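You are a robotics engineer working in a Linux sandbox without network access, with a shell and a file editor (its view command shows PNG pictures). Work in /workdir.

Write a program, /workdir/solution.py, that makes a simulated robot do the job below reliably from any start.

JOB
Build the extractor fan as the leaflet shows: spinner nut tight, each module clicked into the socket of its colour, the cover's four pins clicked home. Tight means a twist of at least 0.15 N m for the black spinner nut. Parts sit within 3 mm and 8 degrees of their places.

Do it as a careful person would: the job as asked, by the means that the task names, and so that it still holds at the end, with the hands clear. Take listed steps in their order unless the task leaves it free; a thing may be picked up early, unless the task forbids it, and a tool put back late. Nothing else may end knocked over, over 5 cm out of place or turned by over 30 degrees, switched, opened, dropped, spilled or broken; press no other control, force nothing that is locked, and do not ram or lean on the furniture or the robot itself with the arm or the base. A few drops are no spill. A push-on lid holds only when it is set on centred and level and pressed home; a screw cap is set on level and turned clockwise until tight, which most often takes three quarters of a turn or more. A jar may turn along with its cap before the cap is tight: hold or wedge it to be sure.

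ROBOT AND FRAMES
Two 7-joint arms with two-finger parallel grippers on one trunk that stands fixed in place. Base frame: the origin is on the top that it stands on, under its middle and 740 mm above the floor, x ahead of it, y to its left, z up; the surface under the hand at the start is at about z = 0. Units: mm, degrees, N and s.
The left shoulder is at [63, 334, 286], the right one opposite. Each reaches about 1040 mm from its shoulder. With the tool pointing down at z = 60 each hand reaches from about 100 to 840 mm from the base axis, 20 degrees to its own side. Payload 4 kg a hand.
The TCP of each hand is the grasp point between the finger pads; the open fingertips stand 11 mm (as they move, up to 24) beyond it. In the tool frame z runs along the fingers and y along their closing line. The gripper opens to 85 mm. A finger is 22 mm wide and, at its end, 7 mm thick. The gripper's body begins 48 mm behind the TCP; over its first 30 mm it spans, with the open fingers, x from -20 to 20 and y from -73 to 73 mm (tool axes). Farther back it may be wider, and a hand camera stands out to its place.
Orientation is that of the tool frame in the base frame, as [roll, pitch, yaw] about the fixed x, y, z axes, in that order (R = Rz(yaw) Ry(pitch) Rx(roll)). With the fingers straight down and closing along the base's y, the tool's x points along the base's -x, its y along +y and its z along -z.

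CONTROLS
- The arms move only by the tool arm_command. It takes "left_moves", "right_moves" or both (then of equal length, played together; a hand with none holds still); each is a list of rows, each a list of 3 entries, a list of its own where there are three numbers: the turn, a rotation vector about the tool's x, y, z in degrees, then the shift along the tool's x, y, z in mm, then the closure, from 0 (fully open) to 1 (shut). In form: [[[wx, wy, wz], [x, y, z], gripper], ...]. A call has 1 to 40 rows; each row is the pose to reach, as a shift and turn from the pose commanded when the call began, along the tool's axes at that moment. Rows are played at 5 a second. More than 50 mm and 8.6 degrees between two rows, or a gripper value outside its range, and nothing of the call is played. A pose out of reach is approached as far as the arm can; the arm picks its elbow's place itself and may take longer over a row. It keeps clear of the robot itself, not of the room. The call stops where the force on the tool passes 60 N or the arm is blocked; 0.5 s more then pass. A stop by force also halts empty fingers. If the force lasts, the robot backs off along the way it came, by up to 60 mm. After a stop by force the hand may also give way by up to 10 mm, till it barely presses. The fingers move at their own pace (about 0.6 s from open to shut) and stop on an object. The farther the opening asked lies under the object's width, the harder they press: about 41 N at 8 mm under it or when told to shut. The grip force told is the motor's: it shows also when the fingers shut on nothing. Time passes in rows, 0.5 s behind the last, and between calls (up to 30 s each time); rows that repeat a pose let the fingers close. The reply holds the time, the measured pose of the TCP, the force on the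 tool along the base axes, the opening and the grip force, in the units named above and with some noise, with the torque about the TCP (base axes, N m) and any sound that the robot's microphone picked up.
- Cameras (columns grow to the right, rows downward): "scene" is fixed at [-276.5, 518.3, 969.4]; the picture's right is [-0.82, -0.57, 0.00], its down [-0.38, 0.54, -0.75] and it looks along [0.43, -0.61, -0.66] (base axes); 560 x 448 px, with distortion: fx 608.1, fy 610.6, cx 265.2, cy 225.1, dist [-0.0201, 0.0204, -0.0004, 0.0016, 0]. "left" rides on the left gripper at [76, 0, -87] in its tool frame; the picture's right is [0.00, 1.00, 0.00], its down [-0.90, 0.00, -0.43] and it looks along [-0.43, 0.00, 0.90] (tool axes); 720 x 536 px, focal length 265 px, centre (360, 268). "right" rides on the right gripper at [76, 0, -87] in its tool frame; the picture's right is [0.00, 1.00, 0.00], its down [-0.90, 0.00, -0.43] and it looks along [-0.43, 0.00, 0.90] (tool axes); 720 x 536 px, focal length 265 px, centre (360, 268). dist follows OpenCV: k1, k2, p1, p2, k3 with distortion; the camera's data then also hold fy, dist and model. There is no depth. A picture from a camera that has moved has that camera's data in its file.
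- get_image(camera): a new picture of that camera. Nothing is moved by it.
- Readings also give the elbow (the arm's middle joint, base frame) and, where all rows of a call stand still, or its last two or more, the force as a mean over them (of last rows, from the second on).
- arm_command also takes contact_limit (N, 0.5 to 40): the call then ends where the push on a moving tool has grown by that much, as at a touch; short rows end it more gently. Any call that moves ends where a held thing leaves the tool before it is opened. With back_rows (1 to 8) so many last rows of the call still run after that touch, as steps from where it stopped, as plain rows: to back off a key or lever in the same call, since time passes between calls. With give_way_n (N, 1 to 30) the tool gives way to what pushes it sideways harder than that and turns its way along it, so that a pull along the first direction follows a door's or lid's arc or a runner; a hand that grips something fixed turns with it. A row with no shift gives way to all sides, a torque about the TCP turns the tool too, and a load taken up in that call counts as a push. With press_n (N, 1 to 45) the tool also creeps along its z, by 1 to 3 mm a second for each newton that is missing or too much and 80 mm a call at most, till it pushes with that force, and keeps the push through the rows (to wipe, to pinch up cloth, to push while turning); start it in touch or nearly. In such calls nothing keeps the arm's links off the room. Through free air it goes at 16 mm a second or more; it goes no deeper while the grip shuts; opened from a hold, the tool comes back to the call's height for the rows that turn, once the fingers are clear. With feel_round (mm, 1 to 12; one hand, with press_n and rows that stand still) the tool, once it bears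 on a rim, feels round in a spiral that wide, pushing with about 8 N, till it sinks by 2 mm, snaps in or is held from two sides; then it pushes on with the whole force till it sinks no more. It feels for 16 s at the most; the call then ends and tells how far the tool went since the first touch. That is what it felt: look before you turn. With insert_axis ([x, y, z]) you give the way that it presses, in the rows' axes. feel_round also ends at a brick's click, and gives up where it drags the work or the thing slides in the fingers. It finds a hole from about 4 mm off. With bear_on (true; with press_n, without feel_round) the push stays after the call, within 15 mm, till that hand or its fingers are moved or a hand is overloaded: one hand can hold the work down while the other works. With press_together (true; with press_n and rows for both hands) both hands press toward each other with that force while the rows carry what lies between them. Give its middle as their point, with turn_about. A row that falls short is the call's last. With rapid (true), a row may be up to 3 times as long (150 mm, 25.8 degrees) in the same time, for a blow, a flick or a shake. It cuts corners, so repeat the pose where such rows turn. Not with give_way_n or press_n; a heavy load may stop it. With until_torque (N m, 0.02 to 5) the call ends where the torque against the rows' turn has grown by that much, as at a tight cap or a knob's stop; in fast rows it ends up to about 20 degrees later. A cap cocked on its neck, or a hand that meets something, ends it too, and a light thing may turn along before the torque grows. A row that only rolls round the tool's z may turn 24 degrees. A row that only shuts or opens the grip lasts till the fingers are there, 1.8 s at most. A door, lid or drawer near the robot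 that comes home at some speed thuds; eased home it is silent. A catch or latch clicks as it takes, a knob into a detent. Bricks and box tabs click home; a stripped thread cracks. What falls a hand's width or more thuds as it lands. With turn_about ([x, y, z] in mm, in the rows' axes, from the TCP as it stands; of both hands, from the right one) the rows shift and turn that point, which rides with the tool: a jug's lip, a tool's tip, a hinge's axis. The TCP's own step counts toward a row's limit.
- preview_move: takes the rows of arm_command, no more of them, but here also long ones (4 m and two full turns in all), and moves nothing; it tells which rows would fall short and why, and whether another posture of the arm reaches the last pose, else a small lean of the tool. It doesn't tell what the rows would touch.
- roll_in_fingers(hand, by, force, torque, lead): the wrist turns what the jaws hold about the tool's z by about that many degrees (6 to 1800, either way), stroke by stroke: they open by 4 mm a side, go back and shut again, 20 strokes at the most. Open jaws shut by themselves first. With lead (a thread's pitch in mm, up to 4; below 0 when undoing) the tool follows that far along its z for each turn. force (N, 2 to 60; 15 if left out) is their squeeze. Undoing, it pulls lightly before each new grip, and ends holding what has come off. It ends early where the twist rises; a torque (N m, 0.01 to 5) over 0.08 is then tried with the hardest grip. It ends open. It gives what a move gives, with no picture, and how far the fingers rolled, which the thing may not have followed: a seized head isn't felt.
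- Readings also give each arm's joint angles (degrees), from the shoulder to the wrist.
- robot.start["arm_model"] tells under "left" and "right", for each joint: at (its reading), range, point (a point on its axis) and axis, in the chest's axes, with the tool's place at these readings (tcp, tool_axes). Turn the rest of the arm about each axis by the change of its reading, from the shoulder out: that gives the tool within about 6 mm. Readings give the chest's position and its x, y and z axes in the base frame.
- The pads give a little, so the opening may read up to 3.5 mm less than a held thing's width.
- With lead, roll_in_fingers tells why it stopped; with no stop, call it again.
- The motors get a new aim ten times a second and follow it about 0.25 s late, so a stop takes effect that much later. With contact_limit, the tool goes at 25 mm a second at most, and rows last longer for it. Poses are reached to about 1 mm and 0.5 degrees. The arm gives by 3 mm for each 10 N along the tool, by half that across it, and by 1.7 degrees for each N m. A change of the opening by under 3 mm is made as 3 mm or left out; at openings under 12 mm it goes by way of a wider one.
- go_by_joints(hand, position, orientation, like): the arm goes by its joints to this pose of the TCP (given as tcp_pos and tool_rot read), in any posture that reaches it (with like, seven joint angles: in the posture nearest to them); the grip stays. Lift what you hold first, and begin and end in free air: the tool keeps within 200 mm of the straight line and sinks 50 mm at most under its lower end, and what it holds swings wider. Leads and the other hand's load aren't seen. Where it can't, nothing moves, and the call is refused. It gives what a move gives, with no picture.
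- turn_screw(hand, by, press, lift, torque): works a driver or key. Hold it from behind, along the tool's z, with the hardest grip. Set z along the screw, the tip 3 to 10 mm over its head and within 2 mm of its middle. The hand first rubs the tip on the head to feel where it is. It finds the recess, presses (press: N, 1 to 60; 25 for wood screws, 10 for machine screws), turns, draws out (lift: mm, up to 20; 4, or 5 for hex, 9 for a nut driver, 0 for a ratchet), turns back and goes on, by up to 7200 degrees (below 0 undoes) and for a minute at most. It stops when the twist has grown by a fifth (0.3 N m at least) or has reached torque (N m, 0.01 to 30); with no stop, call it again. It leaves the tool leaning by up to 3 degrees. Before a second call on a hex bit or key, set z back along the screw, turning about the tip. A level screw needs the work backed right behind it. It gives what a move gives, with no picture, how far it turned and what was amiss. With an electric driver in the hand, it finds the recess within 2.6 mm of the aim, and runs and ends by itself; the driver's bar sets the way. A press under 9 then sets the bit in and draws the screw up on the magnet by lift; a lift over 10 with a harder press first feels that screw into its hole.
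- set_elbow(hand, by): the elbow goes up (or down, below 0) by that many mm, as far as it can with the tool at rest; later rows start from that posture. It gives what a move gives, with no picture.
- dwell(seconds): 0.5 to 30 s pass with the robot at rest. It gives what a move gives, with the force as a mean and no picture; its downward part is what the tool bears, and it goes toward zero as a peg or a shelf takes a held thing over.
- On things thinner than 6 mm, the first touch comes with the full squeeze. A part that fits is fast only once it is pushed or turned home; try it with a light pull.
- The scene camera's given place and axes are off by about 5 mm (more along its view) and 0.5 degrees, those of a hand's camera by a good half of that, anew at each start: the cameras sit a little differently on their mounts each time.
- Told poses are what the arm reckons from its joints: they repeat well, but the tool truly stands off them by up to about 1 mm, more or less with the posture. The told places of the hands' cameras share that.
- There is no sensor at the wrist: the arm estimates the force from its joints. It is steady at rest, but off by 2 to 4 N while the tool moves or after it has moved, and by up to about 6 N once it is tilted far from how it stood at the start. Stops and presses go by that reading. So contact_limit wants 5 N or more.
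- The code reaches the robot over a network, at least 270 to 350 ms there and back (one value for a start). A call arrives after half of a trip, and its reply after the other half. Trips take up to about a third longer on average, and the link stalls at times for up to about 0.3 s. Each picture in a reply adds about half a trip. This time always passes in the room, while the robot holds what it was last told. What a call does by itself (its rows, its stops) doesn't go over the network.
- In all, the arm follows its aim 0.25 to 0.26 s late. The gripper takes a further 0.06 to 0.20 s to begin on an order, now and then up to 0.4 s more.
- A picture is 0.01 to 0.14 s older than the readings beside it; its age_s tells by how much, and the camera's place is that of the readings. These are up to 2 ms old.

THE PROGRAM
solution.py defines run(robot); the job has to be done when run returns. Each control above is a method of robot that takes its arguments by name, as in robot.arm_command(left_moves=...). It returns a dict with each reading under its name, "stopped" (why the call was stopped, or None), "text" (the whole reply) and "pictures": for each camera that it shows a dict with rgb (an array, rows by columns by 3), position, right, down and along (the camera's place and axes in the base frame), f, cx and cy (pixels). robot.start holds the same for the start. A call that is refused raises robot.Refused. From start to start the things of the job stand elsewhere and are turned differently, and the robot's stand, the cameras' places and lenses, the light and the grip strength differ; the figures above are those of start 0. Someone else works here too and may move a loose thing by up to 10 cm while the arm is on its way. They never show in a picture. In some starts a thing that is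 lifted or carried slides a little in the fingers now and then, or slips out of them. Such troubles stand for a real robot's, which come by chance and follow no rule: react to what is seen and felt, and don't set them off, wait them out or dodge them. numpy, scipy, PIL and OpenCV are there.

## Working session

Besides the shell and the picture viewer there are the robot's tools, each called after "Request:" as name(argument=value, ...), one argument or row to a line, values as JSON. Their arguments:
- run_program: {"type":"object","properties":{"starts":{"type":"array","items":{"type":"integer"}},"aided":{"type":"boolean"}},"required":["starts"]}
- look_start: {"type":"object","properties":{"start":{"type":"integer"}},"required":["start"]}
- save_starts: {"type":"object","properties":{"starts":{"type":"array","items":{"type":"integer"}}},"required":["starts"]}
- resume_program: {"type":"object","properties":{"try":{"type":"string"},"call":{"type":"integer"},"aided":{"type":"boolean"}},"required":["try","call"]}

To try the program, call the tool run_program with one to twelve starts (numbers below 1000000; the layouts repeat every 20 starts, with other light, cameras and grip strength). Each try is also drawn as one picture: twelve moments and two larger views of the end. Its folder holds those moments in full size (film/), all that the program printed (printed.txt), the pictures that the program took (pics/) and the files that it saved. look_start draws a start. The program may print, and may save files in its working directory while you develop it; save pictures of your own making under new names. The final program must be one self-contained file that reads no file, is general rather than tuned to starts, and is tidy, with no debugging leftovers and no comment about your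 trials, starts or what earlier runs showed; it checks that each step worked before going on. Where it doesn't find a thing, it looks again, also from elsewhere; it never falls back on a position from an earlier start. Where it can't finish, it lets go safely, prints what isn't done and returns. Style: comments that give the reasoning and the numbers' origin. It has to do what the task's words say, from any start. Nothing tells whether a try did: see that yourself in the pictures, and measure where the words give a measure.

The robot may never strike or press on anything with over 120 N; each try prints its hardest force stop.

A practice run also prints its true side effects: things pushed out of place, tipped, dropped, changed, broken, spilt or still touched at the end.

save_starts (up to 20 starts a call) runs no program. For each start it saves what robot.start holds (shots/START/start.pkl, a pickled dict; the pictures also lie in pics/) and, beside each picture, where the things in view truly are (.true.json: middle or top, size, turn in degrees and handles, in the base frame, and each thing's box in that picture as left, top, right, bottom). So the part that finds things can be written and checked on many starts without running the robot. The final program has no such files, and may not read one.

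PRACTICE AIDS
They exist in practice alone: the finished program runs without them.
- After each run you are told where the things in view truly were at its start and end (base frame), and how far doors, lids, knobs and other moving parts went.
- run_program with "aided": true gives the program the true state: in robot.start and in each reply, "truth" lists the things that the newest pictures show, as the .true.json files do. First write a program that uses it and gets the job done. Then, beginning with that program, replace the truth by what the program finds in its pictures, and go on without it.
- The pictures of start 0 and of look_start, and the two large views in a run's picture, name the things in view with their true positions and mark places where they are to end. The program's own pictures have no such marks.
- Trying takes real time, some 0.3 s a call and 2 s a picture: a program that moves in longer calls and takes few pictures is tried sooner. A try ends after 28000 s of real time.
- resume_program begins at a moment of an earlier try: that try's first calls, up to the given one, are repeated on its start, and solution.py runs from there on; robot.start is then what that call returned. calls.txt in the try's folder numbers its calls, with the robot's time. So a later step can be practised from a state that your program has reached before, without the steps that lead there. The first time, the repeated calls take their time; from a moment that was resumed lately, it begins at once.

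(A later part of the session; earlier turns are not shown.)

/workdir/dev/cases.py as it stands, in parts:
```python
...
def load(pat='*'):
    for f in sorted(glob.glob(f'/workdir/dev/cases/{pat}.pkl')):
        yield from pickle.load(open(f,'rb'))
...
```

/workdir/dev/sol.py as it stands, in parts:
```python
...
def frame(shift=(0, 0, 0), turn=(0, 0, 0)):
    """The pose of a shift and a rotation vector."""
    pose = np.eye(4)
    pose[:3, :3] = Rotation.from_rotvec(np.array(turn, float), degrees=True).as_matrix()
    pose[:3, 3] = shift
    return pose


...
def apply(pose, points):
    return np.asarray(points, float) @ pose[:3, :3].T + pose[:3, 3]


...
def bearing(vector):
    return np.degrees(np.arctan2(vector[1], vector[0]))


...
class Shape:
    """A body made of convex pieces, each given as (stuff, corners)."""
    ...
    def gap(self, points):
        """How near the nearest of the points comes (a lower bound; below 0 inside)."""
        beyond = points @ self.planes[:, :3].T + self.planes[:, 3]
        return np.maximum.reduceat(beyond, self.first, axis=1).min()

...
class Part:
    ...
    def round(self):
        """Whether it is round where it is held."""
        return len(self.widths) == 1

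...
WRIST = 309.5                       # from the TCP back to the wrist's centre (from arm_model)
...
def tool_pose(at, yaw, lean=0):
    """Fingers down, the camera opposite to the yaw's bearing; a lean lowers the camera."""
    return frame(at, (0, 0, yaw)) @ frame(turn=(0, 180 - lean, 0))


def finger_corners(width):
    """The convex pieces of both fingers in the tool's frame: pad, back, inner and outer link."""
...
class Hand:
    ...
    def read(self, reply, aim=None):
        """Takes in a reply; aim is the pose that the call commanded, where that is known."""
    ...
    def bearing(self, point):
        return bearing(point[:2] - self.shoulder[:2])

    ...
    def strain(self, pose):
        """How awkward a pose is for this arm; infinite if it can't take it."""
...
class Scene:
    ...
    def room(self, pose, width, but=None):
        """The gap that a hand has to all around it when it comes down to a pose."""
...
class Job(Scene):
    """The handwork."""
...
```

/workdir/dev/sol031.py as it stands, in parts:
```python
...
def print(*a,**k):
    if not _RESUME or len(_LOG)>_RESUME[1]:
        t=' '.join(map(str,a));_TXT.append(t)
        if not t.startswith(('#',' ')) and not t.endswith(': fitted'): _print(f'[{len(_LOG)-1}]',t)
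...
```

```bash
cd /workdir; cat dev/p.sh; dev/p.sh 031 68 150 272 230 | cut -c1-230
```

```text
#!/bin/bash
# p.sh run start from to [width]
awk -v a=$3 -v b=$4 '/^#/{k=substr($1,2)+0} k>=a && k<=b' /workdir/runs/$(printf %03d $((10#$1)))_start$2/log.txt | sed 's/ q\[[^]]*\]//; s/move<travel<//; s/<fit_part//; s/stopped in row [0-9]* ([a-z]* hand): //; s/[a-z]* hand out of reach, approached as far as the arm can/OOR/; s/ F\[[^]]*\]//; s/^#\([0-9]*\) [0-9.]* /#\1 /; s/  */ /g' | uniq | cut -c1-${5:-150}
#150 l look_at [326.2, 53.0, 140.4] y134 w0.0 
 true fan motor [379.0, 0.0, 42.0] yaw 179.0 tilt 0
 made out motor n151 score 1.01 [378.8 0.4 43.1] tilt 0 axis 170
#152 l look_at [349.4, 30.9, 200.8] y134 w0.0 
 true fan motor [379.0, 0.0, 42.0] yaw 179.0 tilt 0
#154 r make_way [388.5, -513.5, 279.8] y151 w22.3 
#155 r raise_elbow<travel<make_way [388.5, -513.4, 279.8] y151 w22.3 OOR: row 1
#156 r make_way [389.7, -622.6, 280.0] y138 w22.3 
#157 l take [378.7, 0.3, 114.4] y135 w22.1 
 true fan motor [379.0, 0.0, 42.0] yaw 179.0 tilt 0
 fit take MOTOR n158 sup 0.81 shown 1.00 at [3.79e+02 3.00e-01 1.05e+01] yaw -1.0 tilt 0.3 moved [ 0.1 -0.1 0.2]
 fit take MOTOR n158 sup 0.87 shown 1.00 at [378.8 0.4 10.5] yaw -0.7 tilt 0.3 moved [-0.2 0.1 -0. ]
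#159 l move<take<bring [378.8, 0.2, 107.0] y134 w22.1 
#160 l lower<take<bring [378.8, 0.7, 70.3] y134 w22.1 7 
#161 l open_to<take<bring [379.0, 0.6, 70.8] y134 w7.7 
#162 l move<rise<take [378.9, -0.2, 93.1] y134 w7.7 
#163 l set_in [264.3, -212.8, 184.4] y123 w7.7 
#164 l lower<travel<set_in [264.3, -212.4, 101.3] y123 w7.7 12 
 true fan motor [264.0, -213.0, 73.0] yaw 169.0 tilt 0
 fit fitted MOTOR n165 sup 0.79 shown 0.63 at [ 263.6 -213. 41. ] yaw -11.6 tilt 0.2 moved [-0.4 -0.4 0. ]
 fit fitted MOTOR n165 sup 0.80 shown 0.63 at [ 263.6 -212.9 41. ] yaw -11.6 tilt 0.2 moved [-0.4 -0.4 0. ]
 fit fitted MOTOR n165 sup 0.78 shown 0.64 at [ 263.6 -213.1 41.1] yaw -11.6 tilt 0.6 moved [-0.4 -0.6 0.1]
 fit track HOUSING n165 sup 0.96 shown 0.86 at [ 263.1 -212.1 53.7] yaw -11.6 tilt 0.0 moved [-1. 0.4 -0.1]
#166 l move<set_in<bring [263.6, -212.0, 93.6] y123 w7.7 
 true fan motor [263.0, -212.0, 65.0] yaw 169.0 tilt 0
 fit fitted MOTOR n167 sup 0.76 shown 0.64 at [ 262.9 -212.1 33.4] yaw -11.7 tilt 0.2 moved [-0. 0. 0.]
 fit fitted MOTOR n167 sup 0.75 shown 0.64 at [ 262.9 -212.1 33.5] yaw -11.8 tilt 0.2 moved [-0. -0. 0.1]
 fit fitted MOTOR n167 sup 0.60 shown 0.60 at [ 265.6 -216.3 35.9] yaw -10.7 tilt 8.1 moved [ 2.7 -4.2 2.6]
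 fit track HOUSING n167 sup 0.91 shown 0.85 at [ 263.2 -212.3 53.8] yaw -11.6 tilt 0.0 moved [ 0.1 -0.2 0.1]
#168 l move<set_in<bring [263.5, -211.8, 90.8] y123 w7.7 
#169 l lower<set_in<bring [263.8, -212.4, 74.8] y123 w7.7 7 touch
#170 l open_to<let_go<bring [263.8, -212.4, 74.9] y123 w22.1 
#171 l move<rise<let_go [263.6, -211.7, 126.2] y123 w22.1 
 true fan motor [264.0, -213.0, 46.0] yaw 169.0 tilt 0
#173 l look_at [256.2, -194.6, 187.9] y111 w22.1 
 true fan motor [264.0, -213.0, 46.0] yaw 169.0 tilt 0
 fit track HOUSING n174 sup 0.98 shown 0.98 at [ 263.2 -212.1 53.8] yaw -11.6 tilt 0.0 moved [-0. 0.3 0. ]
 fit inspect MOTOR n174 sup 0.92 shown 0.76 at [ 263. -212. 14.4] yaw -11.5 tilt 0.8 moved [-0.2 0.5 -0.2]
motor: fitted
#175 l look_at [204.2, 96.4, 157.8] y122 w22.1 
 true fan impeller [227.0, 60.0, 21.0] yaw -90.0 tilt 0
 recognised impeller n176 at [226.3 59.6 10.3] yaw -0.3 tilt 0
#177 l take [226.8, 59.2, 71.0] y120 w46.1 
 true fan impeller [227.0, 60.0, 21.0] yaw -90.0 tilt 0
 fit take IMPELLER n178 sup 0.99 shown 1.00 at [226.5 59.7 9.8] yaw -0.2 tilt 0.0 moved [ 0.2 0.1 -0.5]
 fit take IMPELLER n178 sup 0.99 shown 0.93 at [226.7 59.7 9.8] yaw -0.3 tilt 0.0 moved [ 0.2 -0. 0. ]
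#179 l move<take<bring [226.4, 59.9, 62.8] y120 w46.1 
#180 l lower<take<bring [226.9, 59.6, 46.8] y120 w46.1 7 
#181 l open_to<take<bring [226.9, 59.6, 46.8] y120 w31.2 
#182 l move<rise<take [226.7, 59.1, 69.1] y120 w31.2 
#183 l set_in [263.9, -212.9, 161.4] y111 w31.2 
#184 l lower<travel<set_in [264.1, -212.8, 130.4] y111 w31.2 12 
 true fan impeller [264.0, -213.0, 104.0] yaw -99.0 tilt 0
 fit fitted IMPELLER n185 sup 0.99 shown 0.75 at [ 263.8 -213.1 93.5] yaw -9.0 tilt 0.1 moved [-0.3 -0.6 0.1]
 fit fitted IMPELLER n185 sup 1.00 shown 0.75 at [ 263.8 -213.1 93.5] yaw -9.0 tilt 0.1 moved [-0.3 -0.6 0.1]
 fit fitted IMPELLER n185 sup 0.99 shown 0.75 at [ 263.9 -213.4 93.9] yaw -9.0 tilt 0.1 moved [-0.2 -0.9 0.5]
 fit track HOUSING n185 sup 1.00 shown 0.88 at [ 263.2 -212.1 53.6] yaw -11.6 tilt 0.0 moved [ 0. -0.1 -0.2]
#186 l move<set_in<bring [263.9, -212.1, 122.6] y111 w31.2 
 true fan impeller [264.0, -212.0, 97.0] yaw -99.0 tilt 0
 fit fitted IMPELLER n187 sup 0.99 shown 0.75 at [ 263.3 -212.6 85.8] yaw -9.0 tilt 0.1 moved [-0.3 -0.1 0.2]
 fit fitted IMPELLER n187 sup 0.99 shown 0.75 at [ 263.4 -212.6 86. ] yaw -9.0 tilt 0.1 moved [-0.2 -0.2 0.4]
 fit fitted IMPELLER n187 sup 0.99 shown 0.75 at [ 263.4 -212.8 86.2] yaw -9.0 tilt 0.1 moved [-0.2 -0.3 0.5]
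 fit track HOUSING n187 sup 0.99 shown 0.89 at [ 263. -212. 53.7] yaw -11.6 tilt 0.0 moved [-0.2 0.1 0.1]
#188 l move<set_in<bring [263.8, -212.1, 119.7] y111 w31.2 
#189 l lower<set_in<bring [263.9, -212.4, 83.8] y111 w31.2 7 touch
#190 l open_to<let_go<bring [264.0, -212.4, 83.7] y111 w45.1 
#191 l move<rise<let_go [264.1, -212.0, 115.2] y111 w45.1 
 true fan impeller [264.0, -213.0, 58.0] yaw -99.0 tilt 0
#193 l look_at [256.9, -194.6, 178.7] y111 w45.1 
 true fan impeller [264.0, -213.0, 58.0] yaw -99.0 tilt 0
 fit track HOUSING n194 sup 0.98 shown 0.99 at [ 263.1 -212.1 53.8] yaw -11.6 tilt 0.0 moved [ 0.2 -0.1 0.1]
 fit inspect IMPELLER n194 sup 0.91 shown 0.95 at [ 263.7 -213.1 47.6] yaw -9.0 tilt 0.5 moved [ 0.4 -0.3 0.5]
impeller: fitted
#195 l look_at [388.0, -57.9, 150.6] y130 w45.1 
 true black spinne [415.0, -90.0, 17.0] yaw -90.0 tilt 0
 recognised nut n196 at [414.6 -90.2 9.7] yaw -1.1 tilt 0
#197 l take [414.4, -90.2, 63.7] y119 w40.1 
 true black spinne [415.0, -90.0, 17.0] yaw -90.0 tilt 0
 fit take NUT n198 sup 0.94 shown 1.00 at [414.7 -90.2 9.7] yaw -0.2 tilt 0.0 moved [0.1 0.1 0. ]
 fit take NUT n198 sup 0.96 shown 1.00 at [414.7 -90.1 9.7] yaw -0.0 tilt 0.0 moved [ 0.1 0. -0. ]
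#199 l move<take<bring [414.6, -90.5, 55.3] y120 w40.1 
#200 l lower<take<bring [414.6, -90.1, 36.2] y120 w40.1 7 
#201 l open_to<take<bring [414.6, -90.2, 36.6] y120 w25.7 
#202 l move<rise<take [414.2, -90.0, 58.0] y120 w25.7 
#203 l set_in [263.7, -213.5, 150.7] y109 w25.7 
#204 l lower<travel<set_in [263.6, -213.3, 120.0] y109 w25.7 12 
 true black spinne [264.0, -213.0, 101.0] yaw -101.0 tilt 0
 fit fitted NUT n205 sup 0.99 shown 0.72 at [ 263.6 -213. 93.2] yaw -11.1 tilt 0.4 moved [-0. 0.2 0.1]
 fit fitted NUT n205 sup 0.98 shown 0.72 at [ 263.6 -213.1 93.3] yaw -11.1 tilt 0.4 moved [0. 0.1 0.2]
 fit fitted NUT n205 sup 1.00 shown 0.73 at [ 263.4 -212.7 93.1] yaw -11.1 tilt 1.6 moved [-0.2 0.6 -0. ]
 fit track HOUSING n205 sup 0.97 shown 0.89 at [ 263.5 -211.9 53.7] yaw -11.6 tilt 0.0 moved [ 0.3 0.2 -0.1]
#206 l move<set_in<bring [264.7, -213.5, 112.5] y108 w25.2 
 true black spinne [264.0, -213.0, 93.0] yaw -105.0 tilt 0
 fit fitted NUT n207 sup 0.92 shown 0.72 at [ 264.3 -213. 85.8] yaw -11.6 tilt 0.3 moved [-0.4 0.3 0.2]
 fit fitted NUT n207 sup 0.90 shown 0.72 at [ 264.4 -213.3 86.2] yaw -11.6 tilt 0.3 moved [-0.3 -0. 0.6]
 fit fitted NUT n207 sup 0.92 shown 0.72 at [ 264.3 -213. 86.3] yaw -11.7 tilt 1.8 moved [-0.4 0.3 0.6]
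 fit track HOUSING n207 sup 0.98 shown 0.87 at [ 263.2 -212. 54. ] yaw -11.6 tilt 0.0 moved [-0.2 -0. 0.3]
#208 l move<set_in<bring [264.9, -213.3, 109.6] y108 w25.2 
#209 l lower<set_in<bring [264.6, -213.7, 104.5] y108 w25.2 7 touch
#210 l roll<run_down<bring [266.9, -211.0, 101.4] y-82 w38.4 fingers rolled: 910.0 strokes: 6
#211 l roll<run_down<bring [266.7, -210.3, 98.9] y-28 w38.4 fingers rolled: 847.0 strokes: 6
#212 l open_to<run_down<bring [266.7, -210.3, 98.9] y-28 w44.4 
#213 l move<rise<run_down [266.9, -210.1, 144.6] y-28 w44.4 
 true black spinne [266.0, -210.0, 78.0] yaw -62.0 tilt 0
#215 l look_at [267.0, -209.9, 146.7] y-28 w44.4 
#216 l raise_elbow<travel<look_at [267.0, -210.1, 146.8] y-28 w44.4 OOR: row 1
#217 l look_at [250.6, -178.0, 191.2] y110 w44.4 
#218 l look_at [250.6, -177.8, 190.0] y110 w44.4 
 true black spinne [266.0, -210.0, 78.0] yaw -62.0 tilt 0
 fit track HOUSING n219 sup 0.98 shown 1.00 at [ 265.9 -209.8 53.7] yaw -15.9 tilt 0.0 moved [ 2.7 2.2 -0.4]
 fit inspect NUT n219 sup 0.86 shown 0.89 at [ 265.9 -209.6 71.3] yaw -12.2 tilt 0.8 moved [ 2.1 3.2 -0. ]
 fit inspect IMPELLER n219 sup 0.93 shown 0.92 at [ 265.3 -209.9 46.8] yaw -20.2 tilt 0.7 moved [ 1.6 3.1 -1. ]
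#220 l true_up [266.2, -210.1, 123.4] y111 w48.5 
#221 l lower<true_up<tighten [266.7, -210.0, 83.5] y111 w48.5 7 
#222 l open_to<true_up<tighten [266.7, -210.1, 84.0] y111 w31.2 
#223 l move<true_up<tighten [266.6, -210.2, 84.0] y115 w31.2 
#224 l open_to<true_up<tighten [266.6, -210.2, 83.9] y115 w48.0 
#225 l move<rise<true_up [266.5, -210.6, 129.0] y115 w48.0 
#226 l tighten [266.3, -210.7, 167.1] y-125 w43.9 
#227 r hold_housing [389.7, -622.3, 280.1] y138 w36.5 
#228 r raise_elbow<travel<hold_housing [389.8, -622.4, 280.2] y138 w36.5 OOR: row 1
#229 r hold_housing [237.8, -317.6, 141.9] y74 w36.5 OOR: row 15 (row 15: joint 4 at its end (1 is at the shoulder); short by 9.0 mm and 0.0 degrees)
 true black spinne [266.0, -210.0, 78.0] yaw -62.0 tilt 0
 fit track HOUSING n230 sup 1.00 shown 0.78 at [ 267. -211.2 53.7] yaw -15.8 tilt 0.0 moved [ 1.1 -1.4 0. ]
#231 r move<hold_housing<tighten [238.9, -316.9, 139.8] y74 w36.5 OOR: row 1 (row 1: joint 4 at its end (1 is at the shoulder); short by 7.0 mm and 0.0 degrees)
nut: the right hand did not arrive: it fell short
#232 r move<withdraw<recover [228.9, -352.5, 187.6] y74 w36.5 
#233 l make_way [266.3, -210.7, 167.2] y-125 w43.9 
#234 l raise_elbow<travel<make_way [266.4, -210.9, 167.5] y-125 w43.9 OOR: row 1
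#235 l make_way [389.4, 80.2, 280.3] y143 w43.9 
#236 r untwist [228.8, -352.3, 187.5] y74 w36.5 
#237 r raise_elbow<travel<untwist [229.1, -352.1, 187.4] y74 w36.5 OOR: row 1
#238 r untwist [391.1, -329.9, 379.7] y-180 w36.5 
#239 r untwist [391.0, -330.0, 379.6] y180 w36.5 
#240 r unwind<untwist<recover [390.9, -330.0, 379.6] y180 w36.5 
#241 r make_way [390.4, -583.5, 278.8] y142 w36.5 
#242 l look_at [252.7, -173.8, 193.7] y111 w43.9 
 true black spinne [266.0, -210.0, 78.0] yaw -62.0 tilt 0
 fit track HOUSING n243 sup 0.99 shown 1.00 at [ 265.9 -210. 53.5] yaw -15.9 tilt 0.0 moved [-1.2 1.2 -0.1]
#244 l make_way [388.7, 270.7, 280.9] y170 w43.9 
#245 r look_at [272.6, -205.3, 202.6] y-150 w36.5 
 true black spinne [266.0, -210.0, 78.0] yaw -62.0 tilt 0
#247 r look_at [269.8, -216.0, 202.5] y120 w36.5 
 true black spinne [266.0, -210.0, 78.0] yaw -62.0 tilt 0
#249 r look_at [263.1, -205.1, 203.3] y-91 w36.5 
#250 r look_at [261.9, -202.7, 202.3] y-60 w36.5 
 true black spinne [266.0, -210.0, 78.0] yaw -62.0 tilt 0
#252 r look_at [261.9, -202.7, 202.2] y-60 w36.5 
#253 r raise_elbow<travel<look_at [261.9, -202.7, 202.2] y-60 w36.5 OOR: row 1
#254 r look_at [220.0, -236.8, 190.5] y-150 w36.5 
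 true black spinne [266.0, -210.0, 78.0] yaw -62.0 tilt 0
 made out nut n255 score 1.10 [ 266.7 -210.5 78.5] tilt 1 axis -17
#256 r make_way [389.4, -581.1, 279.5] y143 w36.5 
#257 l look_at [250.6, -170.7, 211.5] y111 w43.9 
 true black spinne [266.0, -210.0, 78.0] yaw -62.0 tilt 0
#259 l look_at [219.9, -204.1, 185.5] y171 w43.9 
 true black spinne [266.0, -210.0, 78.0] yaw -62.0 tilt 0
#261 r make_way [389.7, -678.7, 278.9] y133 w36.5 
#262 l look_at [259.4, -193.8, 195.0] y111 w43.9 
 true black spinne [266.0, -210.0, 78.0] yaw -62.0 tilt 0
 fit track HOUSING n263 sup 0.99 shown 1.00 at [ 265.9 -209.9 53.6] yaw -15.9 tilt 0.0 moved [0.1 0.1 0.1]
 fit inspect NUT n263 sup 0.92 shown 0.93 at [ 265.5 -209.6 70.9] yaw -15.0 tilt 1.6 moved [-1. 0.8 0.4]
 fit inspect IMPELLER n263 sup 0.92 shown 0.92 at [ 265.9 -209.9 46.6] yaw -15.4 tilt 0.7 moved [-0.4 1.1 -0.7]
#264 l tighten [266.1, -210.9, 166.9] y-125 w43.9 
#265 l tighten [266.1, -210.9, 167.0] y-125 w43.9 
#266 r hold_housing [235.9, -316.9, 142.3] y74 w36.5 OOR: row 15 (row 15: joint 4 at its end (1 is at the shoulder); short by 8.0 mm and 0.0 degrees)
 true black spinne [266.0, -210.0, 78.0] yaw -62.0 tilt 0
 fit track HOUSING n267 sup 1.00 shown 0.79 at [ 266.9 -211. 53.5] yaw -15.7 tilt 0.0 moved [ 1. -1. -0.1]
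#268 r move<hold_housing<tighten [238.0, -316.4, 140.4] y74 w36.5 OOR: row 1 (row 1: joint 4 at its end (1 is at the shoulder); short by 7.0 mm and 0.0 degrees)
nut: the right hand did not arrive: it fell short
#269 r move<withdraw<recover [228.2, -352.2, 187.5] y74 w36.5 
#270 l make_way [266.1, -210.8, 166.9] y-125 w43.9 
#271 l raise_elbow<travel<make_way [266.0, -211.0, 167.0] y-125 w43.9 OOR: row 1
#272 l make_way [389.8, 80.0, 280.6] y143 w43.9 
```

View /workdir/runs/031_start68/film.png

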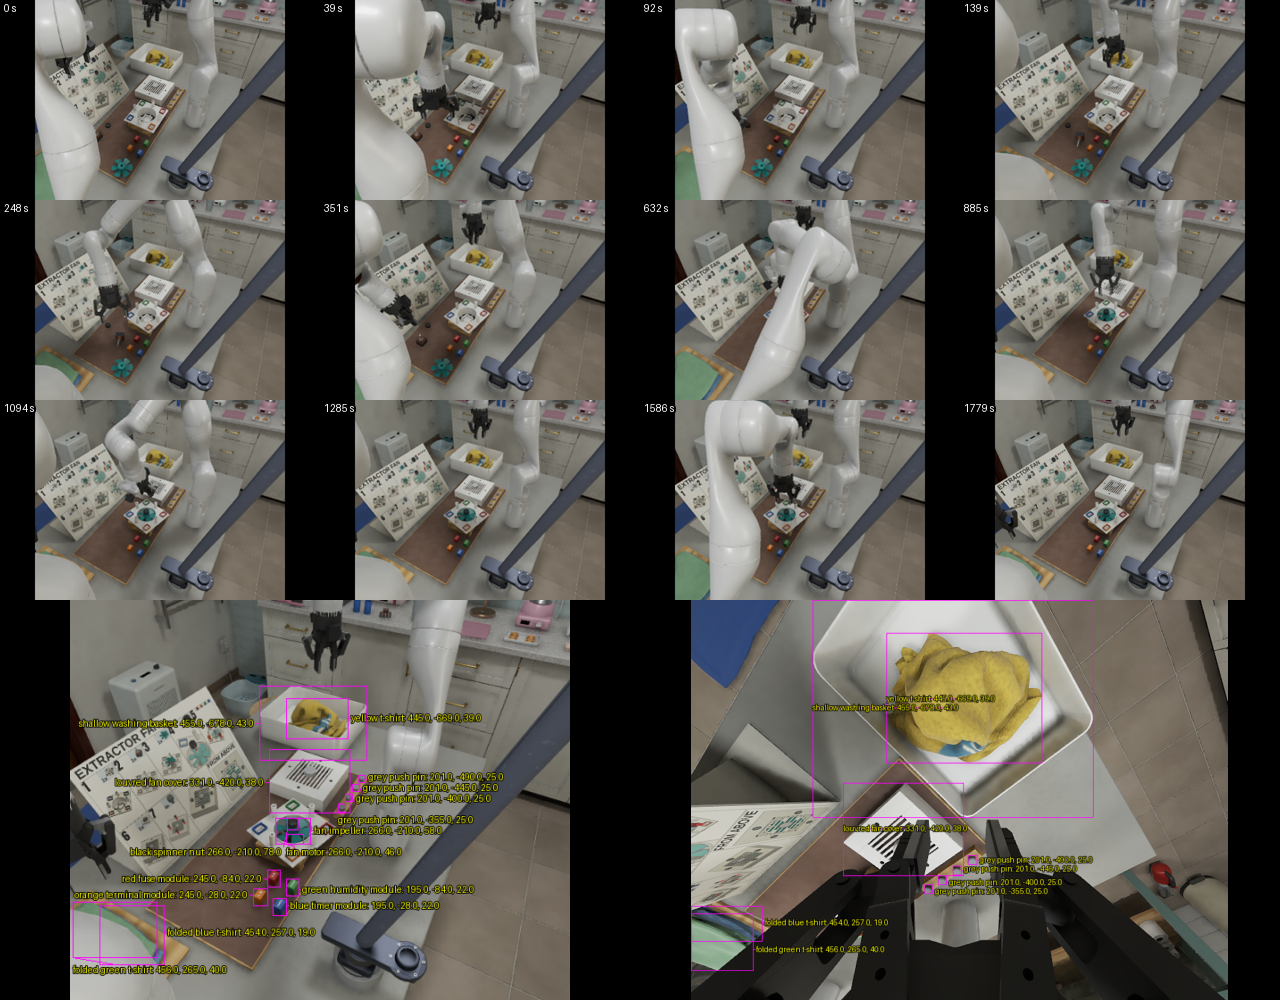

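```bash
cd /workdir; dev/p.sh 031 68 38 150 200 | grep -v "fit fitted" | cut -c1-200
```

```text
#39 r make_way [238.2, -390.9, 262.5] y161 w85.2 
#40 r raise_elbow<travel<make_way [237.9, -391.1, 262.5] y161 w85.2 OOR: row 1
#41 r make_way [390.1, -621.3, 280.0] y138 w85.2 
#42 l take [415.8, -9.9, 113.4] y120 w21.6 
 true fan motor [415.0, -10.0, 42.0] yaw -90.0 tilt 0
 fit take MOTOR n43 sup 0.76 shown 1.00 at [414.7 -9.9 9.8] yaw -0.1 tilt 0.0 moved [-0.1 0.2 0.1]
 fit take MOTOR n43 sup 0.79 shown 1.00 at [414.7 -9.9 9.8] yaw -0.0 tilt 0.0 moved [-0.1 0. -0. ]
#44 l move<take<bring [415.1, -9.1, 105.9] y120 w21.6 
#45 l lower<take<bring [414.5, -9.8, 69.8] y120 w21.6 7 
#46 l open_to<take<bring [414.6, -9.8, 69.7] y120 w7.9 
#47 l move<rise<take [414.8, -9.6, 92.5] y120 w7.9 
#48 l set_in [313.9, -146.9, 186.0] y120 w0.0 the held thing left the tool; the commanded pose is now the measured one
motor: the motor slipped out of the fingers
#49 l look_at [251.5, -173.2, 193.7] y111 w0.0 
 true fan motor [310.0, -37.0, 27.0] yaw 154.0 tilt 90
 fit track HOUSING n50 sup 0.99 shown 1.00 at [ 262.9 -212. 53.7] yaw -11.6 tilt 0.0 moved [-3. -1.4 -0. ]
#51 l make_way [390.1, 347.2, 279.4] y-177 w0.0 
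#52 r look_at [324.5, -139.6, 200.4] y-144 w85.2 
 true fan motor [310.0, -37.0, 27.0] yaw 154.0 tilt 90
#54 r look_at [321.8, -156.3, 201.0] y126 w85.2 
 true fan motor [310.0, -37.0, 27.0] yaw 154.0 tilt 90
#56 r look_at [310.1, -140.5, 201.2] y-85 w85.2 
#57 r look_at [307.4, -136.9, 201.5] y-54 w85.2 
 true fan motor [310.0, -37.0, 27.0] yaw 154.0 tilt 90
#59 r look_at [307.4, -137.0, 201.4] y-54 w85.2 
#60 r raise_elbow<travel<look_at [307.4, -136.9, 201.5] y-54 w85.2 OOR: row 1
#61 r look_at [325.1, -250.8, 147.6] y-84 w85.2 
 true fan motor [310.0, -37.0, 27.0] yaw 154.0 tilt 90
 made out motor n62 score 0.00
#63 r look_at [331.6, -420.8, 213.3] y169 w85.2 
#64 r look_at [331.4, -439.1, 220.1] y158 w85.2 
 true fan motor [310.0, -37.0, 27.0] yaw 154.0 tilt 90
#66 r look_at [331.1, -203.3, 220.2] y-155 w85.2 
 true fan motor [310.0, -37.0, 27.0] yaw 154.0 tilt 90
#68 l make_way [390.1, 346.8, 279.5] y-177 w0.0 
#69 l raise_elbow<travel<make_way [390.1, 346.8, 279.5] y-177 w0.0 OOR: row 1
#70 l make_way [390.3, 488.0, 279.7] y-154 w0.0 
#71 r look_at [326.0, 24.2, 220.5] y-127 w85.2 
 true fan motor [310.0, -37.0, 27.0] yaw 154.0 tilt 90
#73 r look_at [311.5, -404.9, 221.1] y84 w85.2 
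#74 r look_at [309.5, -447.5, 219.6] y68 w85.2 
 true fan motor [310.0, -37.0, 27.0] yaw 154.0 tilt 90
#76 r look_at [309.5, -447.5, 219.6] y68 w85.2 
#77 r raise_elbow<travel<look_at [309.5, -447.5, 219.7] y68 w85.2 OOR: row 1
#78 r look_at [322.6, -225.5, 219.6] y115 w85.2 
 true fan motor [310.0, -37.0, 27.0] yaw 154.0 tilt 90
#80 r look_at [329.7, 1.4, 219.2] y143 w85.2 
 true fan motor [310.0, -37.0, 27.0] yaw 154.0 tilt 90
#82 r look_at [322.5, -417.1, 219.5] y-112 w85.2 
 true fan motor [310.0, -37.0, 27.0] yaw 154.0 tilt 90
#84 r look_at [308.7, -195.0, 219.8] y-65 w85.2 
 true fan motor [310.0, -37.0, 27.0] yaw 154.0 tilt 90
#86 r look_at [302.3, 21.3, 219.7] y-37 w85.2 
 true fan motor [310.0, -37.0, 27.0] yaw 154.0 tilt 90
#88 r make_way [302.8, 21.2, 220.2] y-37 w85.2 
#89 r raise_elbow<travel<make_way [302.8, 21.2, 219.3] y-37 w85.2 OOR: row 1
#90 r make_way [366.7, -546.2, 263.8] y-180 w85.2 
#91 r make_way [389.4, -756.8, 280.7] y128 w85.2 
#92 l look_at [390.3, 487.8, 279.7] y-154 w0.0 
#93 l raise_elbow<travel<look_at [390.4, 488.0, 279.9] y-154 w0.0 OOR: row 1
#94 l look_at [287.8, -347.0, 200.3] y109 w0.0 
#95 l look_at [287.9, -346.9, 200.3] y109 w0.0 
 true fan motor [310.0, -37.0, 27.0] yaw 154.0 tilt 90
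#97 l look_at [277.8, -129.0, 200.9] y115 w0.0 
 true fan motor [310.0, -37.0, 27.0] yaw 154.0 tilt 90
#99 l look_at [259.3, 81.2, 200.6] y129 w0.0 
 true fan motor [310.0, -37.0, 27.0] yaw 154.0 tilt 90
 made out motor n100 score 0.17 [ 230. -471.4 42.6] tilt 81 axis 92
 made out motor n100 score 0.00
 made out motor n100 score 0.70 [310.4 -37.8 26.8] tilt 90 axis 113
#101 l make_way [390.8, 472.8, 279.7] y-157 w0.0 
#102 r look_at [389.9, -757.6, 280.7] y128 w85.2 
#103 r raise_elbow<travel<look_at [388.8, -757.4, 280.9] y128 w85.2 OOR: row 1
#104 r look_at [320.3, -34.8, 154.2] y-132 w85.2 
 true fan motor [310.0, -37.0, 27.0] yaw 154.0 tilt 90
#106 r look_at [320.5, -35.3, 154.2] y-132 w85.2 
#107 r raise_elbow<travel<look_at [320.5, -35.2, 154.3] y-132 w85.2 OOR: row 1
#108 r look_at [321.6, -51.8, 154.4] y139 w85.2 
 true fan motor [310.0, -37.0, 27.0] yaw 154.0 tilt 90
#110 r look_at [307.8, -38.7, 154.5] y-72 w85.2 
#111 r look_at [304.3, -35.7, 154.0] y-42 w85.2 
 true fan motor [310.0, -37.0, 27.0] yaw 154.0 tilt 90
#113 r look_at [304.3, -35.7, 153.9] y-42 w85.2 
#114 r raise_elbow<travel<look_at [304.3, -35.7, 154.0] y-42 w85.2 OOR: row 1
#115 r look_at [346.1, -143.1, 101.0] y-72 w85.2 
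 true fan motor [310.0, -37.0, 27.0] yaw 154.0 tilt 90
 made out motor n116 score 0.86 [310.6 -37.7 26.7] tilt 92 axis 113
#117 r look_at [345.4, -143.4, 140.0] y-71 w85.2 
#118 r raise_elbow<travel<look_at [345.3, -143.2, 139.9] y-71 w85.2 OOR: row 1
#119 r look_at [272.6, -41.7, 151.5] y-126 w85.2 
 true fan motor [310.0, -37.0, 27.0] yaw 154.0 tilt 90
#121 l make_way [390.6, 582.2, 279.9] y-143 w0.0 
#122 r take [272.6, -41.7, 151.6] y-126 w22.1 
#123 r raise_elbow<travel<take [272.8, -41.6, 151.7] y-126 w22.1 OOR: row 1
#124 r take [298.8, -10.6, 86.5] y-67 w22.1 
 true fan motor [310.0, -37.0, 27.0] yaw 154.0 tilt 90
 fit take MOTOR n125 sup 0.61 shown 1.00 at [323.1 -68.3 27.3] yaw -247.4 tilt 92.0 moved [-0.4 -0.5 -0.5]
 fit take MOTOR n125 sup 0.69 shown 0.96 at [323. -68.3 27.3] yaw -247.5 tilt 92.0 moved [-0.1 -0. -0. ]
#126 r move<take<bring [299.3, -10.7, 77.7] y-68 w22.1 
#127 r lower<take<bring [299.2, -11.4, 42.0] y-68 w22.1 7 
#128 r open_to<take<bring [299.3, -11.3, 42.3] y-68 w7.9 
#129 r move<rise<take [299.9, -11.1, 64.5] y-68 w7.9 
motor: the motor has to be turned over first
#130 r set_down [336.6, -4.4, 175.7] y-137 w7.9 
#131 r set_down [358.9, 0.6, 185.7] y180 w7.9 
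#132 r lower<travel<set_down [360.1, -0.4, 92.6] y-180 w7.9 12 
#133 r lower<set_down<recover [359.8, 0.5, 70.6] y-180 w7.9 7 touch
#134 r open_to<let_go<set_down [359.8, 0.6, 70.6] y-180 w22.3 
#135 r move<rise<let_go [359.8, 0.4, 121.5] y-180 w22.3 
#136 r look_at [228.1, -231.9, 194.4] y-150 w22.3 
 true fan motor [379.0, 0.0, 42.0] yaw 179.0 tilt 0
 fit track HOUSING n137 sup 1.00 shown 1.00 at [ 264. -212.5 53.8] yaw -11.5 tilt 0.0 moved [ 1.1 -0.5 0.1]
#138 r make_way [228.2, -231.9, 194.3] y-150 w22.3 
#139 r raise_elbow<travel<make_way [228.2, -231.9, 194.3] y-150 w22.3 OOR: row 1
#140 r make_way [389.5, -513.0, 280.1] y151 w22.3 
#141 l look_at [383.7, -7.9, 161.0] y134 w0.0 
 true fan motor [379.0, 0.0, 42.0] yaw 179.0 tilt 0
#143 l look_at [368.9, -8.0, 162.9] y44 w0.0 
 true fan motor [379.0, 0.0, 42.0] yaw 179.0 tilt 0
#145 l look_at [368.9, -8.0, 162.8] y44 w0.0 
#146 l raise_elbow<travel<look_at [368.9, -8.0, 162.8] y44 w0.0 OOR: row 1
#147 l look_at [383.6, 5.5, 163.2] y-168 w0.0 
#148 l look_at [385.9, 8.9, 163.1] y-136 w0.0 
 true fan motor [379.0, 0.0, 42.0] yaw 179.0 tilt 0
#150 l look_at [326.2, 53.0, 140.4] y134 w0.0 
 true fan motor [379.0, 0.0, 42.0] yaw 179.0 tilt 0
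 made out motor n151 score 1.01 [378.8 0.4 43.1] tilt 0 axis 170
```

```bash
cd /workdir; grep -h "hold_housing\|roll<tighten\|<tighten<fit_part" runs/031_start64/log.txt | cut -c1-210 | head -24; grep "^#229\|^#231" runs/031_start68/log.txt | cut -c1-170
cat > dev/t31.py <<'EOF'
import sys,pickle; sys.path.insert(0,'/workdir/dev')
from sol import *
L=pickle.load(open('/workdir/runs/031_start68/x_log.pkl','rb'))
class R: start=L[0][2]
j=Job(R); h=j.hands[1]
print(R.start['arm_model']['right']['range'])
for hy in (-30,-16,0,16,30):
    H=frame((266,-210,53.7),(0,0,hy))
    for yaw in (hy+90,):
        g=tool_pose(apply(H,(0,-66,24)),yaw,38)@frame((0,0,-12))
        print(hy,yaw,[round(norm(apply(g,(0,0,-WRIST-b))-h.shoulder)) for b in (0,20,60)],h.strain(g))
for n in (229,231):
    h.read(L[n][2]); print(norm(apply(h.pose,(0,0,-WRIST))-h.shoulder),h.joints)
EOF
python dev/t31.py
```

```text
#104 333.9 r move<travel<hold_housing [389.4, -620.0, 278.1] y139 w35.6 F[0.2, 0.6, -0.5] q[-8, 24, 49, 89, -19, 76, 19]  
#105 335.4 r raise_elbow<travel<hold_housing [389.4, -620.1, 278.2] y139 w35.6 F[-0.3, 1.3, -0.8] q[-15, 22, 38, 89, -14, 74, 14]  right hand out of reach, approached as far as the arm can: row 1
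#106 339.1 r move<travel<hold_housing [265.8, -318.8, 134.9] y90 w35.6 F[-1.0, 1.4, -0.2] q[-14, 26, 36, 138, -43, 63, -5]  
#108 341.5 r move<hold_housing<tighten [264.2, -297.2, 102.0] y90 w35.6 F[-0.1, 0.1, -1.0] q[-13, 31, 34, 142, -52, 58, 4]  
#109 343.3 r move<hold_housing<tighten [264.8, -285.2, 86.4] y90 w35.6 F[-1.1, 0.2, -0.4] q[-13, 34, 32, 144, -57, 55, 8]  
#110 345.0 r open_to<hold_housing<tighten [264.7, -285.2, 86.4] y90 w14.0 F[-1.2, -0.1, 0.2] q[-13, 34, 32, 144, -57, 55, 8]  
#112 347.9 l move<tighten<fit_part [266.6, -209.4, 117.2] y-125 w44.4 F[-0.4, 0.1, 1.2] q[92, 52, 46, 74, -38, 69, -99]  
#113 349.7 l move<tighten<fit_part [266.4, -208.8, 96.7] y-125 w44.4 F[-0.4, -0.7, 1.0] q[92, 53, 46, 76, -38, 67, -98]  
#114 357.2 l roll<tighten<fit_part [266.1, -210.1, 96.7] y165 w38.8 F[0.1, 0.6, 0.7] q[78, 48, 18, 75, -16, 60, -43]  fingers rolled: 70.0 strokes: 2
#115 360.0 l move<tighten<fit_part [266.6, -208.6, 96.9] y-125 w38.8 F[-0.6, -0.5, 0.1] q[86, 50, 34, 75, -29, 63, -104]  
#116 367.4 l roll<tighten<fit_part [266.0, -209.2, 96.8] y165 w38.8 F[-0.4, 0.3, 1.2] q[74, 48, 10, 74, -9, 59, -48]  fingers rolled: 70.0 strokes: 2
#117 370.3 l move<tighten<fit_part [266.8, -209.5, 96.7] y-125 w38.4 F[-1.4, 1.0, 0.2] q[83, 49, 27, 75, -23, 61, -108]  
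#118 377.7 l roll<tighten<fit_part [266.7, -209.4, 96.5] y165 w38.4 F[-1.2, 2.3, 0.8] q[72, 47, 6, 74, -5, 58, -50]  fingers rolled: 70.0 strokes: 2
#119 380.8 l move<tighten<fit_part [266.9, -209.2, 96.6] y-124 w38.4 F[-1.1, -0.5, 0.3] q[81, 48, 23, 75, -20, 60, -111]  
#120 388.2 l roll<tighten<fit_part [266.4, -209.8, 96.3] y165 w38.4 F[-2.1, 0.5, 0.5] q[70, 48, 3, 74, -2, 59, -53]  fingers rolled: 70.0 strokes: 2
#121 391.1 l move<tighten<fit_part [266.1, -209.6, 96.1] y-125 w38.4 F[0.2, 0.7, 0.1] q[80, 48, 20, 75, -17, 59, -112]  
#122 398.5 l roll<tighten<fit_part [266.1, -209.5, 95.6] y165 w38.4 F[0.7, 0.3, -0.1] q[70, 47, 2, 75, -2, 58, -52]  fingers rolled: 70.0 strokes: 2
#123 401.3 l move<tighten<fit_part [266.7, -209.2, 96.6] y-125 w38.4 F[-1.0, 0.6, 1.6] q[79, 48, 20, 75, -17, 60, -112]  
#124 408.8 l roll<tighten<fit_part [266.3, -209.4, 96.5] y165 w38.4 F[1.2, 0.5, 0.3] q[70, 48, 2, 74, -2, 59, -53]  fingers rolled: 70.0 strokes: 2
#125 411.6 l move<tighten<fit_part [266.3, -208.8, 96.2] y-125 w38.4 F[1.2, 1.0, 0.5] q[79, 48, 19, 75, -17, 60, -112]  
#126 425.2 l roll<tighten<fit_part [267.0, -209.2, 96.1] y-156 w38.4 F[-0.1, 0.2, 0.6] q[75, 48, 11, 74, -10, 59, -86]  fingers rolled: 23.0 strokes: 2 stopped: the twist at the wrist rose to the torque asked f
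#127 427.1 l move<tighten<fit_part [266.0, -209.4, 95.8] y-125 w38.4 F[-0.3, 0.4, -0.2] q[79, 48, 19, 75, -16, 60, -113]  
#128 440.7 l roll<tighten<fit_part [266.3, -209.6, 95.6] y-159 w38.4 F[0.3, 0.6, 1.0] q[75, 48, 11, 74, -9, 59, -84]  fingers rolled: 23.0 strokes: 2 stopped: the twist at the wrist rose to the torque asked for
#129 442.1 l open_to<tighten<fit_part [266.3, -209.6, 95.6] y-159 w44.4 F[0.3, 0.5, 0.9] q[75, 48, 11, 74, -9, 59, -84]  
#229 640.5 r move<travel<hold_housing [237.8, -317.6, 141.9] y74 w36.5 F[-0.9, -1.1, -0.3] q[-106, 55, -89, 145, 29, 38, -112]  right hand out of reach, approached as far
#231 642.5 r move<hold_housing<tighten [238.9, -316.9, 139.8] y74 w36.5 F[-0.5, -0.1, 0.4] q[-105, 56, -89, 145, 30, 38, -114]  right hand out of reach, approached as far
[[-175.0, 175.0], [-126.0, 126.0], [-175.0, 175.0], [2.0, 145.0], [-175.0, 175.0], [-117.0, 117.0], [-175.0, 175.0]]
-30 60 [139, 150, 177] inf
-16 74 [194, 204, 229] inf
0 90 [255, 266, 289] inf
16 106 [313, 323, 348] 0.7857140743198037
30 120 [358, 369, 394] 0.21985547043546833
234.89149776257912 [-106.1, 55.2, -88.7, 145.0, 28.6, 38.4, -111.5]
234.24168724628362 [-105.4, 56.3, -88.8, 145.1, 30.4, 38.5, -113.7]
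```

```bash
cd /workdir; cat > dev/t32.py <<'EOF'
import sys,pickle; sys.path.insert(0,'/workdir/dev')
from sol import *
L=pickle.load(open('/workdir/runs/031_start68/x_log.pkl','rb'))
class R: start=L[0][2]
j=Job(R); h=j.hands[1]; j.board=np.array([[150,-540],[480,-540],[480,120],[150,120.]]);j.level=9.7
cam=np.array([*product((65,100),(-45,45),(-70,-110))]); body=np.array([*product((-50,45),(-45,45),(-100,-310))])
def hull(w): return Shape([('plain',c) for c in finger_corners(w)+[cam,body]])
def dense(w):
    P=[]
    for c in finger_corners(w)+[cam,body]:
        for t in (0,.25,.5,.75): P.append((t*c[:,None]+(1-t)*c).reshape(-1,3))
    return np.vstack(P)
A,B=hull(36),dense(38)
def clear(g,H,y0):
    top=apply(H,(0,0,43))
    return [round(A.gap(apply(inv(g)@tool_pose(top,y),B))) for y in (y0,y0-35,y0-70)]
for hy in (-30,-16,0,16,30):
    H=frame((266,-210,53.7),(0,0,hy)); j.housing=H
    for yaw in (hy+90,95,100,105,110,120):
        g=tool_pose(apply(H,(0,-66,24)),yaw,38)@frame((0,0,-12))
        b=apply(g,(0,0,-100))-H[:3,3]
        print(hy,yaw,'reach',round(norm(apply(g,(0,0,-WRIST))-h.shoulder)),'strain %.1f'%h.strain(g),'body bearing',round(bearing(b)),'clear',clear(g,H,235),clear(g,H,bearing(b)-35),'room %.0f'%j.room(g,36))
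EOF
python dev/t32.py
```

```text
-30 60 reach 139 strain inf body bearing -120 clear [28, 19, 16] [20, 17, 16] room 9
-30 95 reach 237 strain inf body bearing -102 clear [13, 8, 9] [14, 8, 8] room 9
-30 100 reach 250 strain inf body bearing -100 clear [10, 8, 8] [11, 7, 8] room 9
-30 105 reach 262 strain 2.2 body bearing -97 clear [8, 6, 7] [9, 7, 7] room 9
-30 110 reach 274 strain 1.8 body bearing -94 clear [5, 5, 5] [6, 5, 5] room 9
-30 120 reach 296 strain 1.1 body bearing -89 clear [0, 3, 1] [0, 3, 2] room 9
-16 74 reach 194 strain inf body bearing -106 clear [24, 17, 18] [20, 17, 16] room 9
-16 95 reach 253 strain inf body bearing -95 clear [15, 13, 13] [14, 13, 13] room 9
-16 100 reach 266 strain 2.1 body bearing -93 clear [14, 11, 11] [13, 11, 11] room 9
-16 105 reach 278 strain 1.7 body bearing -90 clear [13, 10, 9] [13, 10, 9] room 9
-16 110 reach 290 strain 1.4 body bearing -88 clear [13, 8, 7] [13, 8, 8] room 9
-16 120 reach 312 strain 0.7 body bearing -82 clear [10, 6, 6] [8, 7, 7] room 9
0 90 reach 255 strain inf body bearing -90 clear [20, 17, 16] [20, 17, 16] room 9
0 95 reach 269 strain 2.1 body bearing -87 clear [18, 16, 16] [19, 16, 16] room 9
0 100 reach 282 strain 1.7 body bearing -85 clear [17, 16, 15] [18, 15, 15] room 9
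0 105 reach 295 strain 1.3 body bearing -82 clear [15, 15, 14] [16, 15, 14] room 9
0 110 reach 307 strain 0.9 body bearing -80 clear [13, 15, 12] [15, 13, 13] room 9
0 120 reach 330 strain 0.2 body bearing -75 clear [9, 10, 7] [14, 10, 9] room 9
16 106 reach 313 strain 0.8 body bearing -74 clear [17, 17, 10] [20, 17, 16] room 9
16 95 reach 283 strain 1.7 body bearing -80 clear [18, 15, 15] [20, 15, 16] room 9
16 100 reach 297 strain 1.3 body bearing -77 clear [17, 16, 12] [20, 16, 16] room 9
16 105 reach 310 strain 0.9 body bearing -75 clear [17, 17, 10] [20, 16, 16] room 9
16 110 reach 323 strain 0.5 body bearing -72 clear [16, 18, 9] [19, 16, 16] room 9
16 120 reach 346 strain 0.2 body bearing -67 clear [14, 15, 4] [17, 15, 14] room 9
30 120 reach 358 strain 0.2 body bearing -60 clear [17, 16, -4] [20, 17, 16] room 9
30 95 reach 293 strain 1.5 body bearing -73 clear [14, 11, 10] [18, 11, 12] room 9
30 100 reach 307 strain 1.0 body bearing -70 clear [15, 13, 7] [19, 13, 14] room 9
30 105 reach 321 strain 0.6 body bearing -68 clear [15, 15, 3] [20, 14, 15] room 9
30 110 reach 334 strain 0.3 body bearing -65 clear [16, 17, 0] [20, 15, 16] room 9
30 120 reach 358 strain 0.2 body bearing -60 clear [17, 16, -4] [20, 17, 16] room 9
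```

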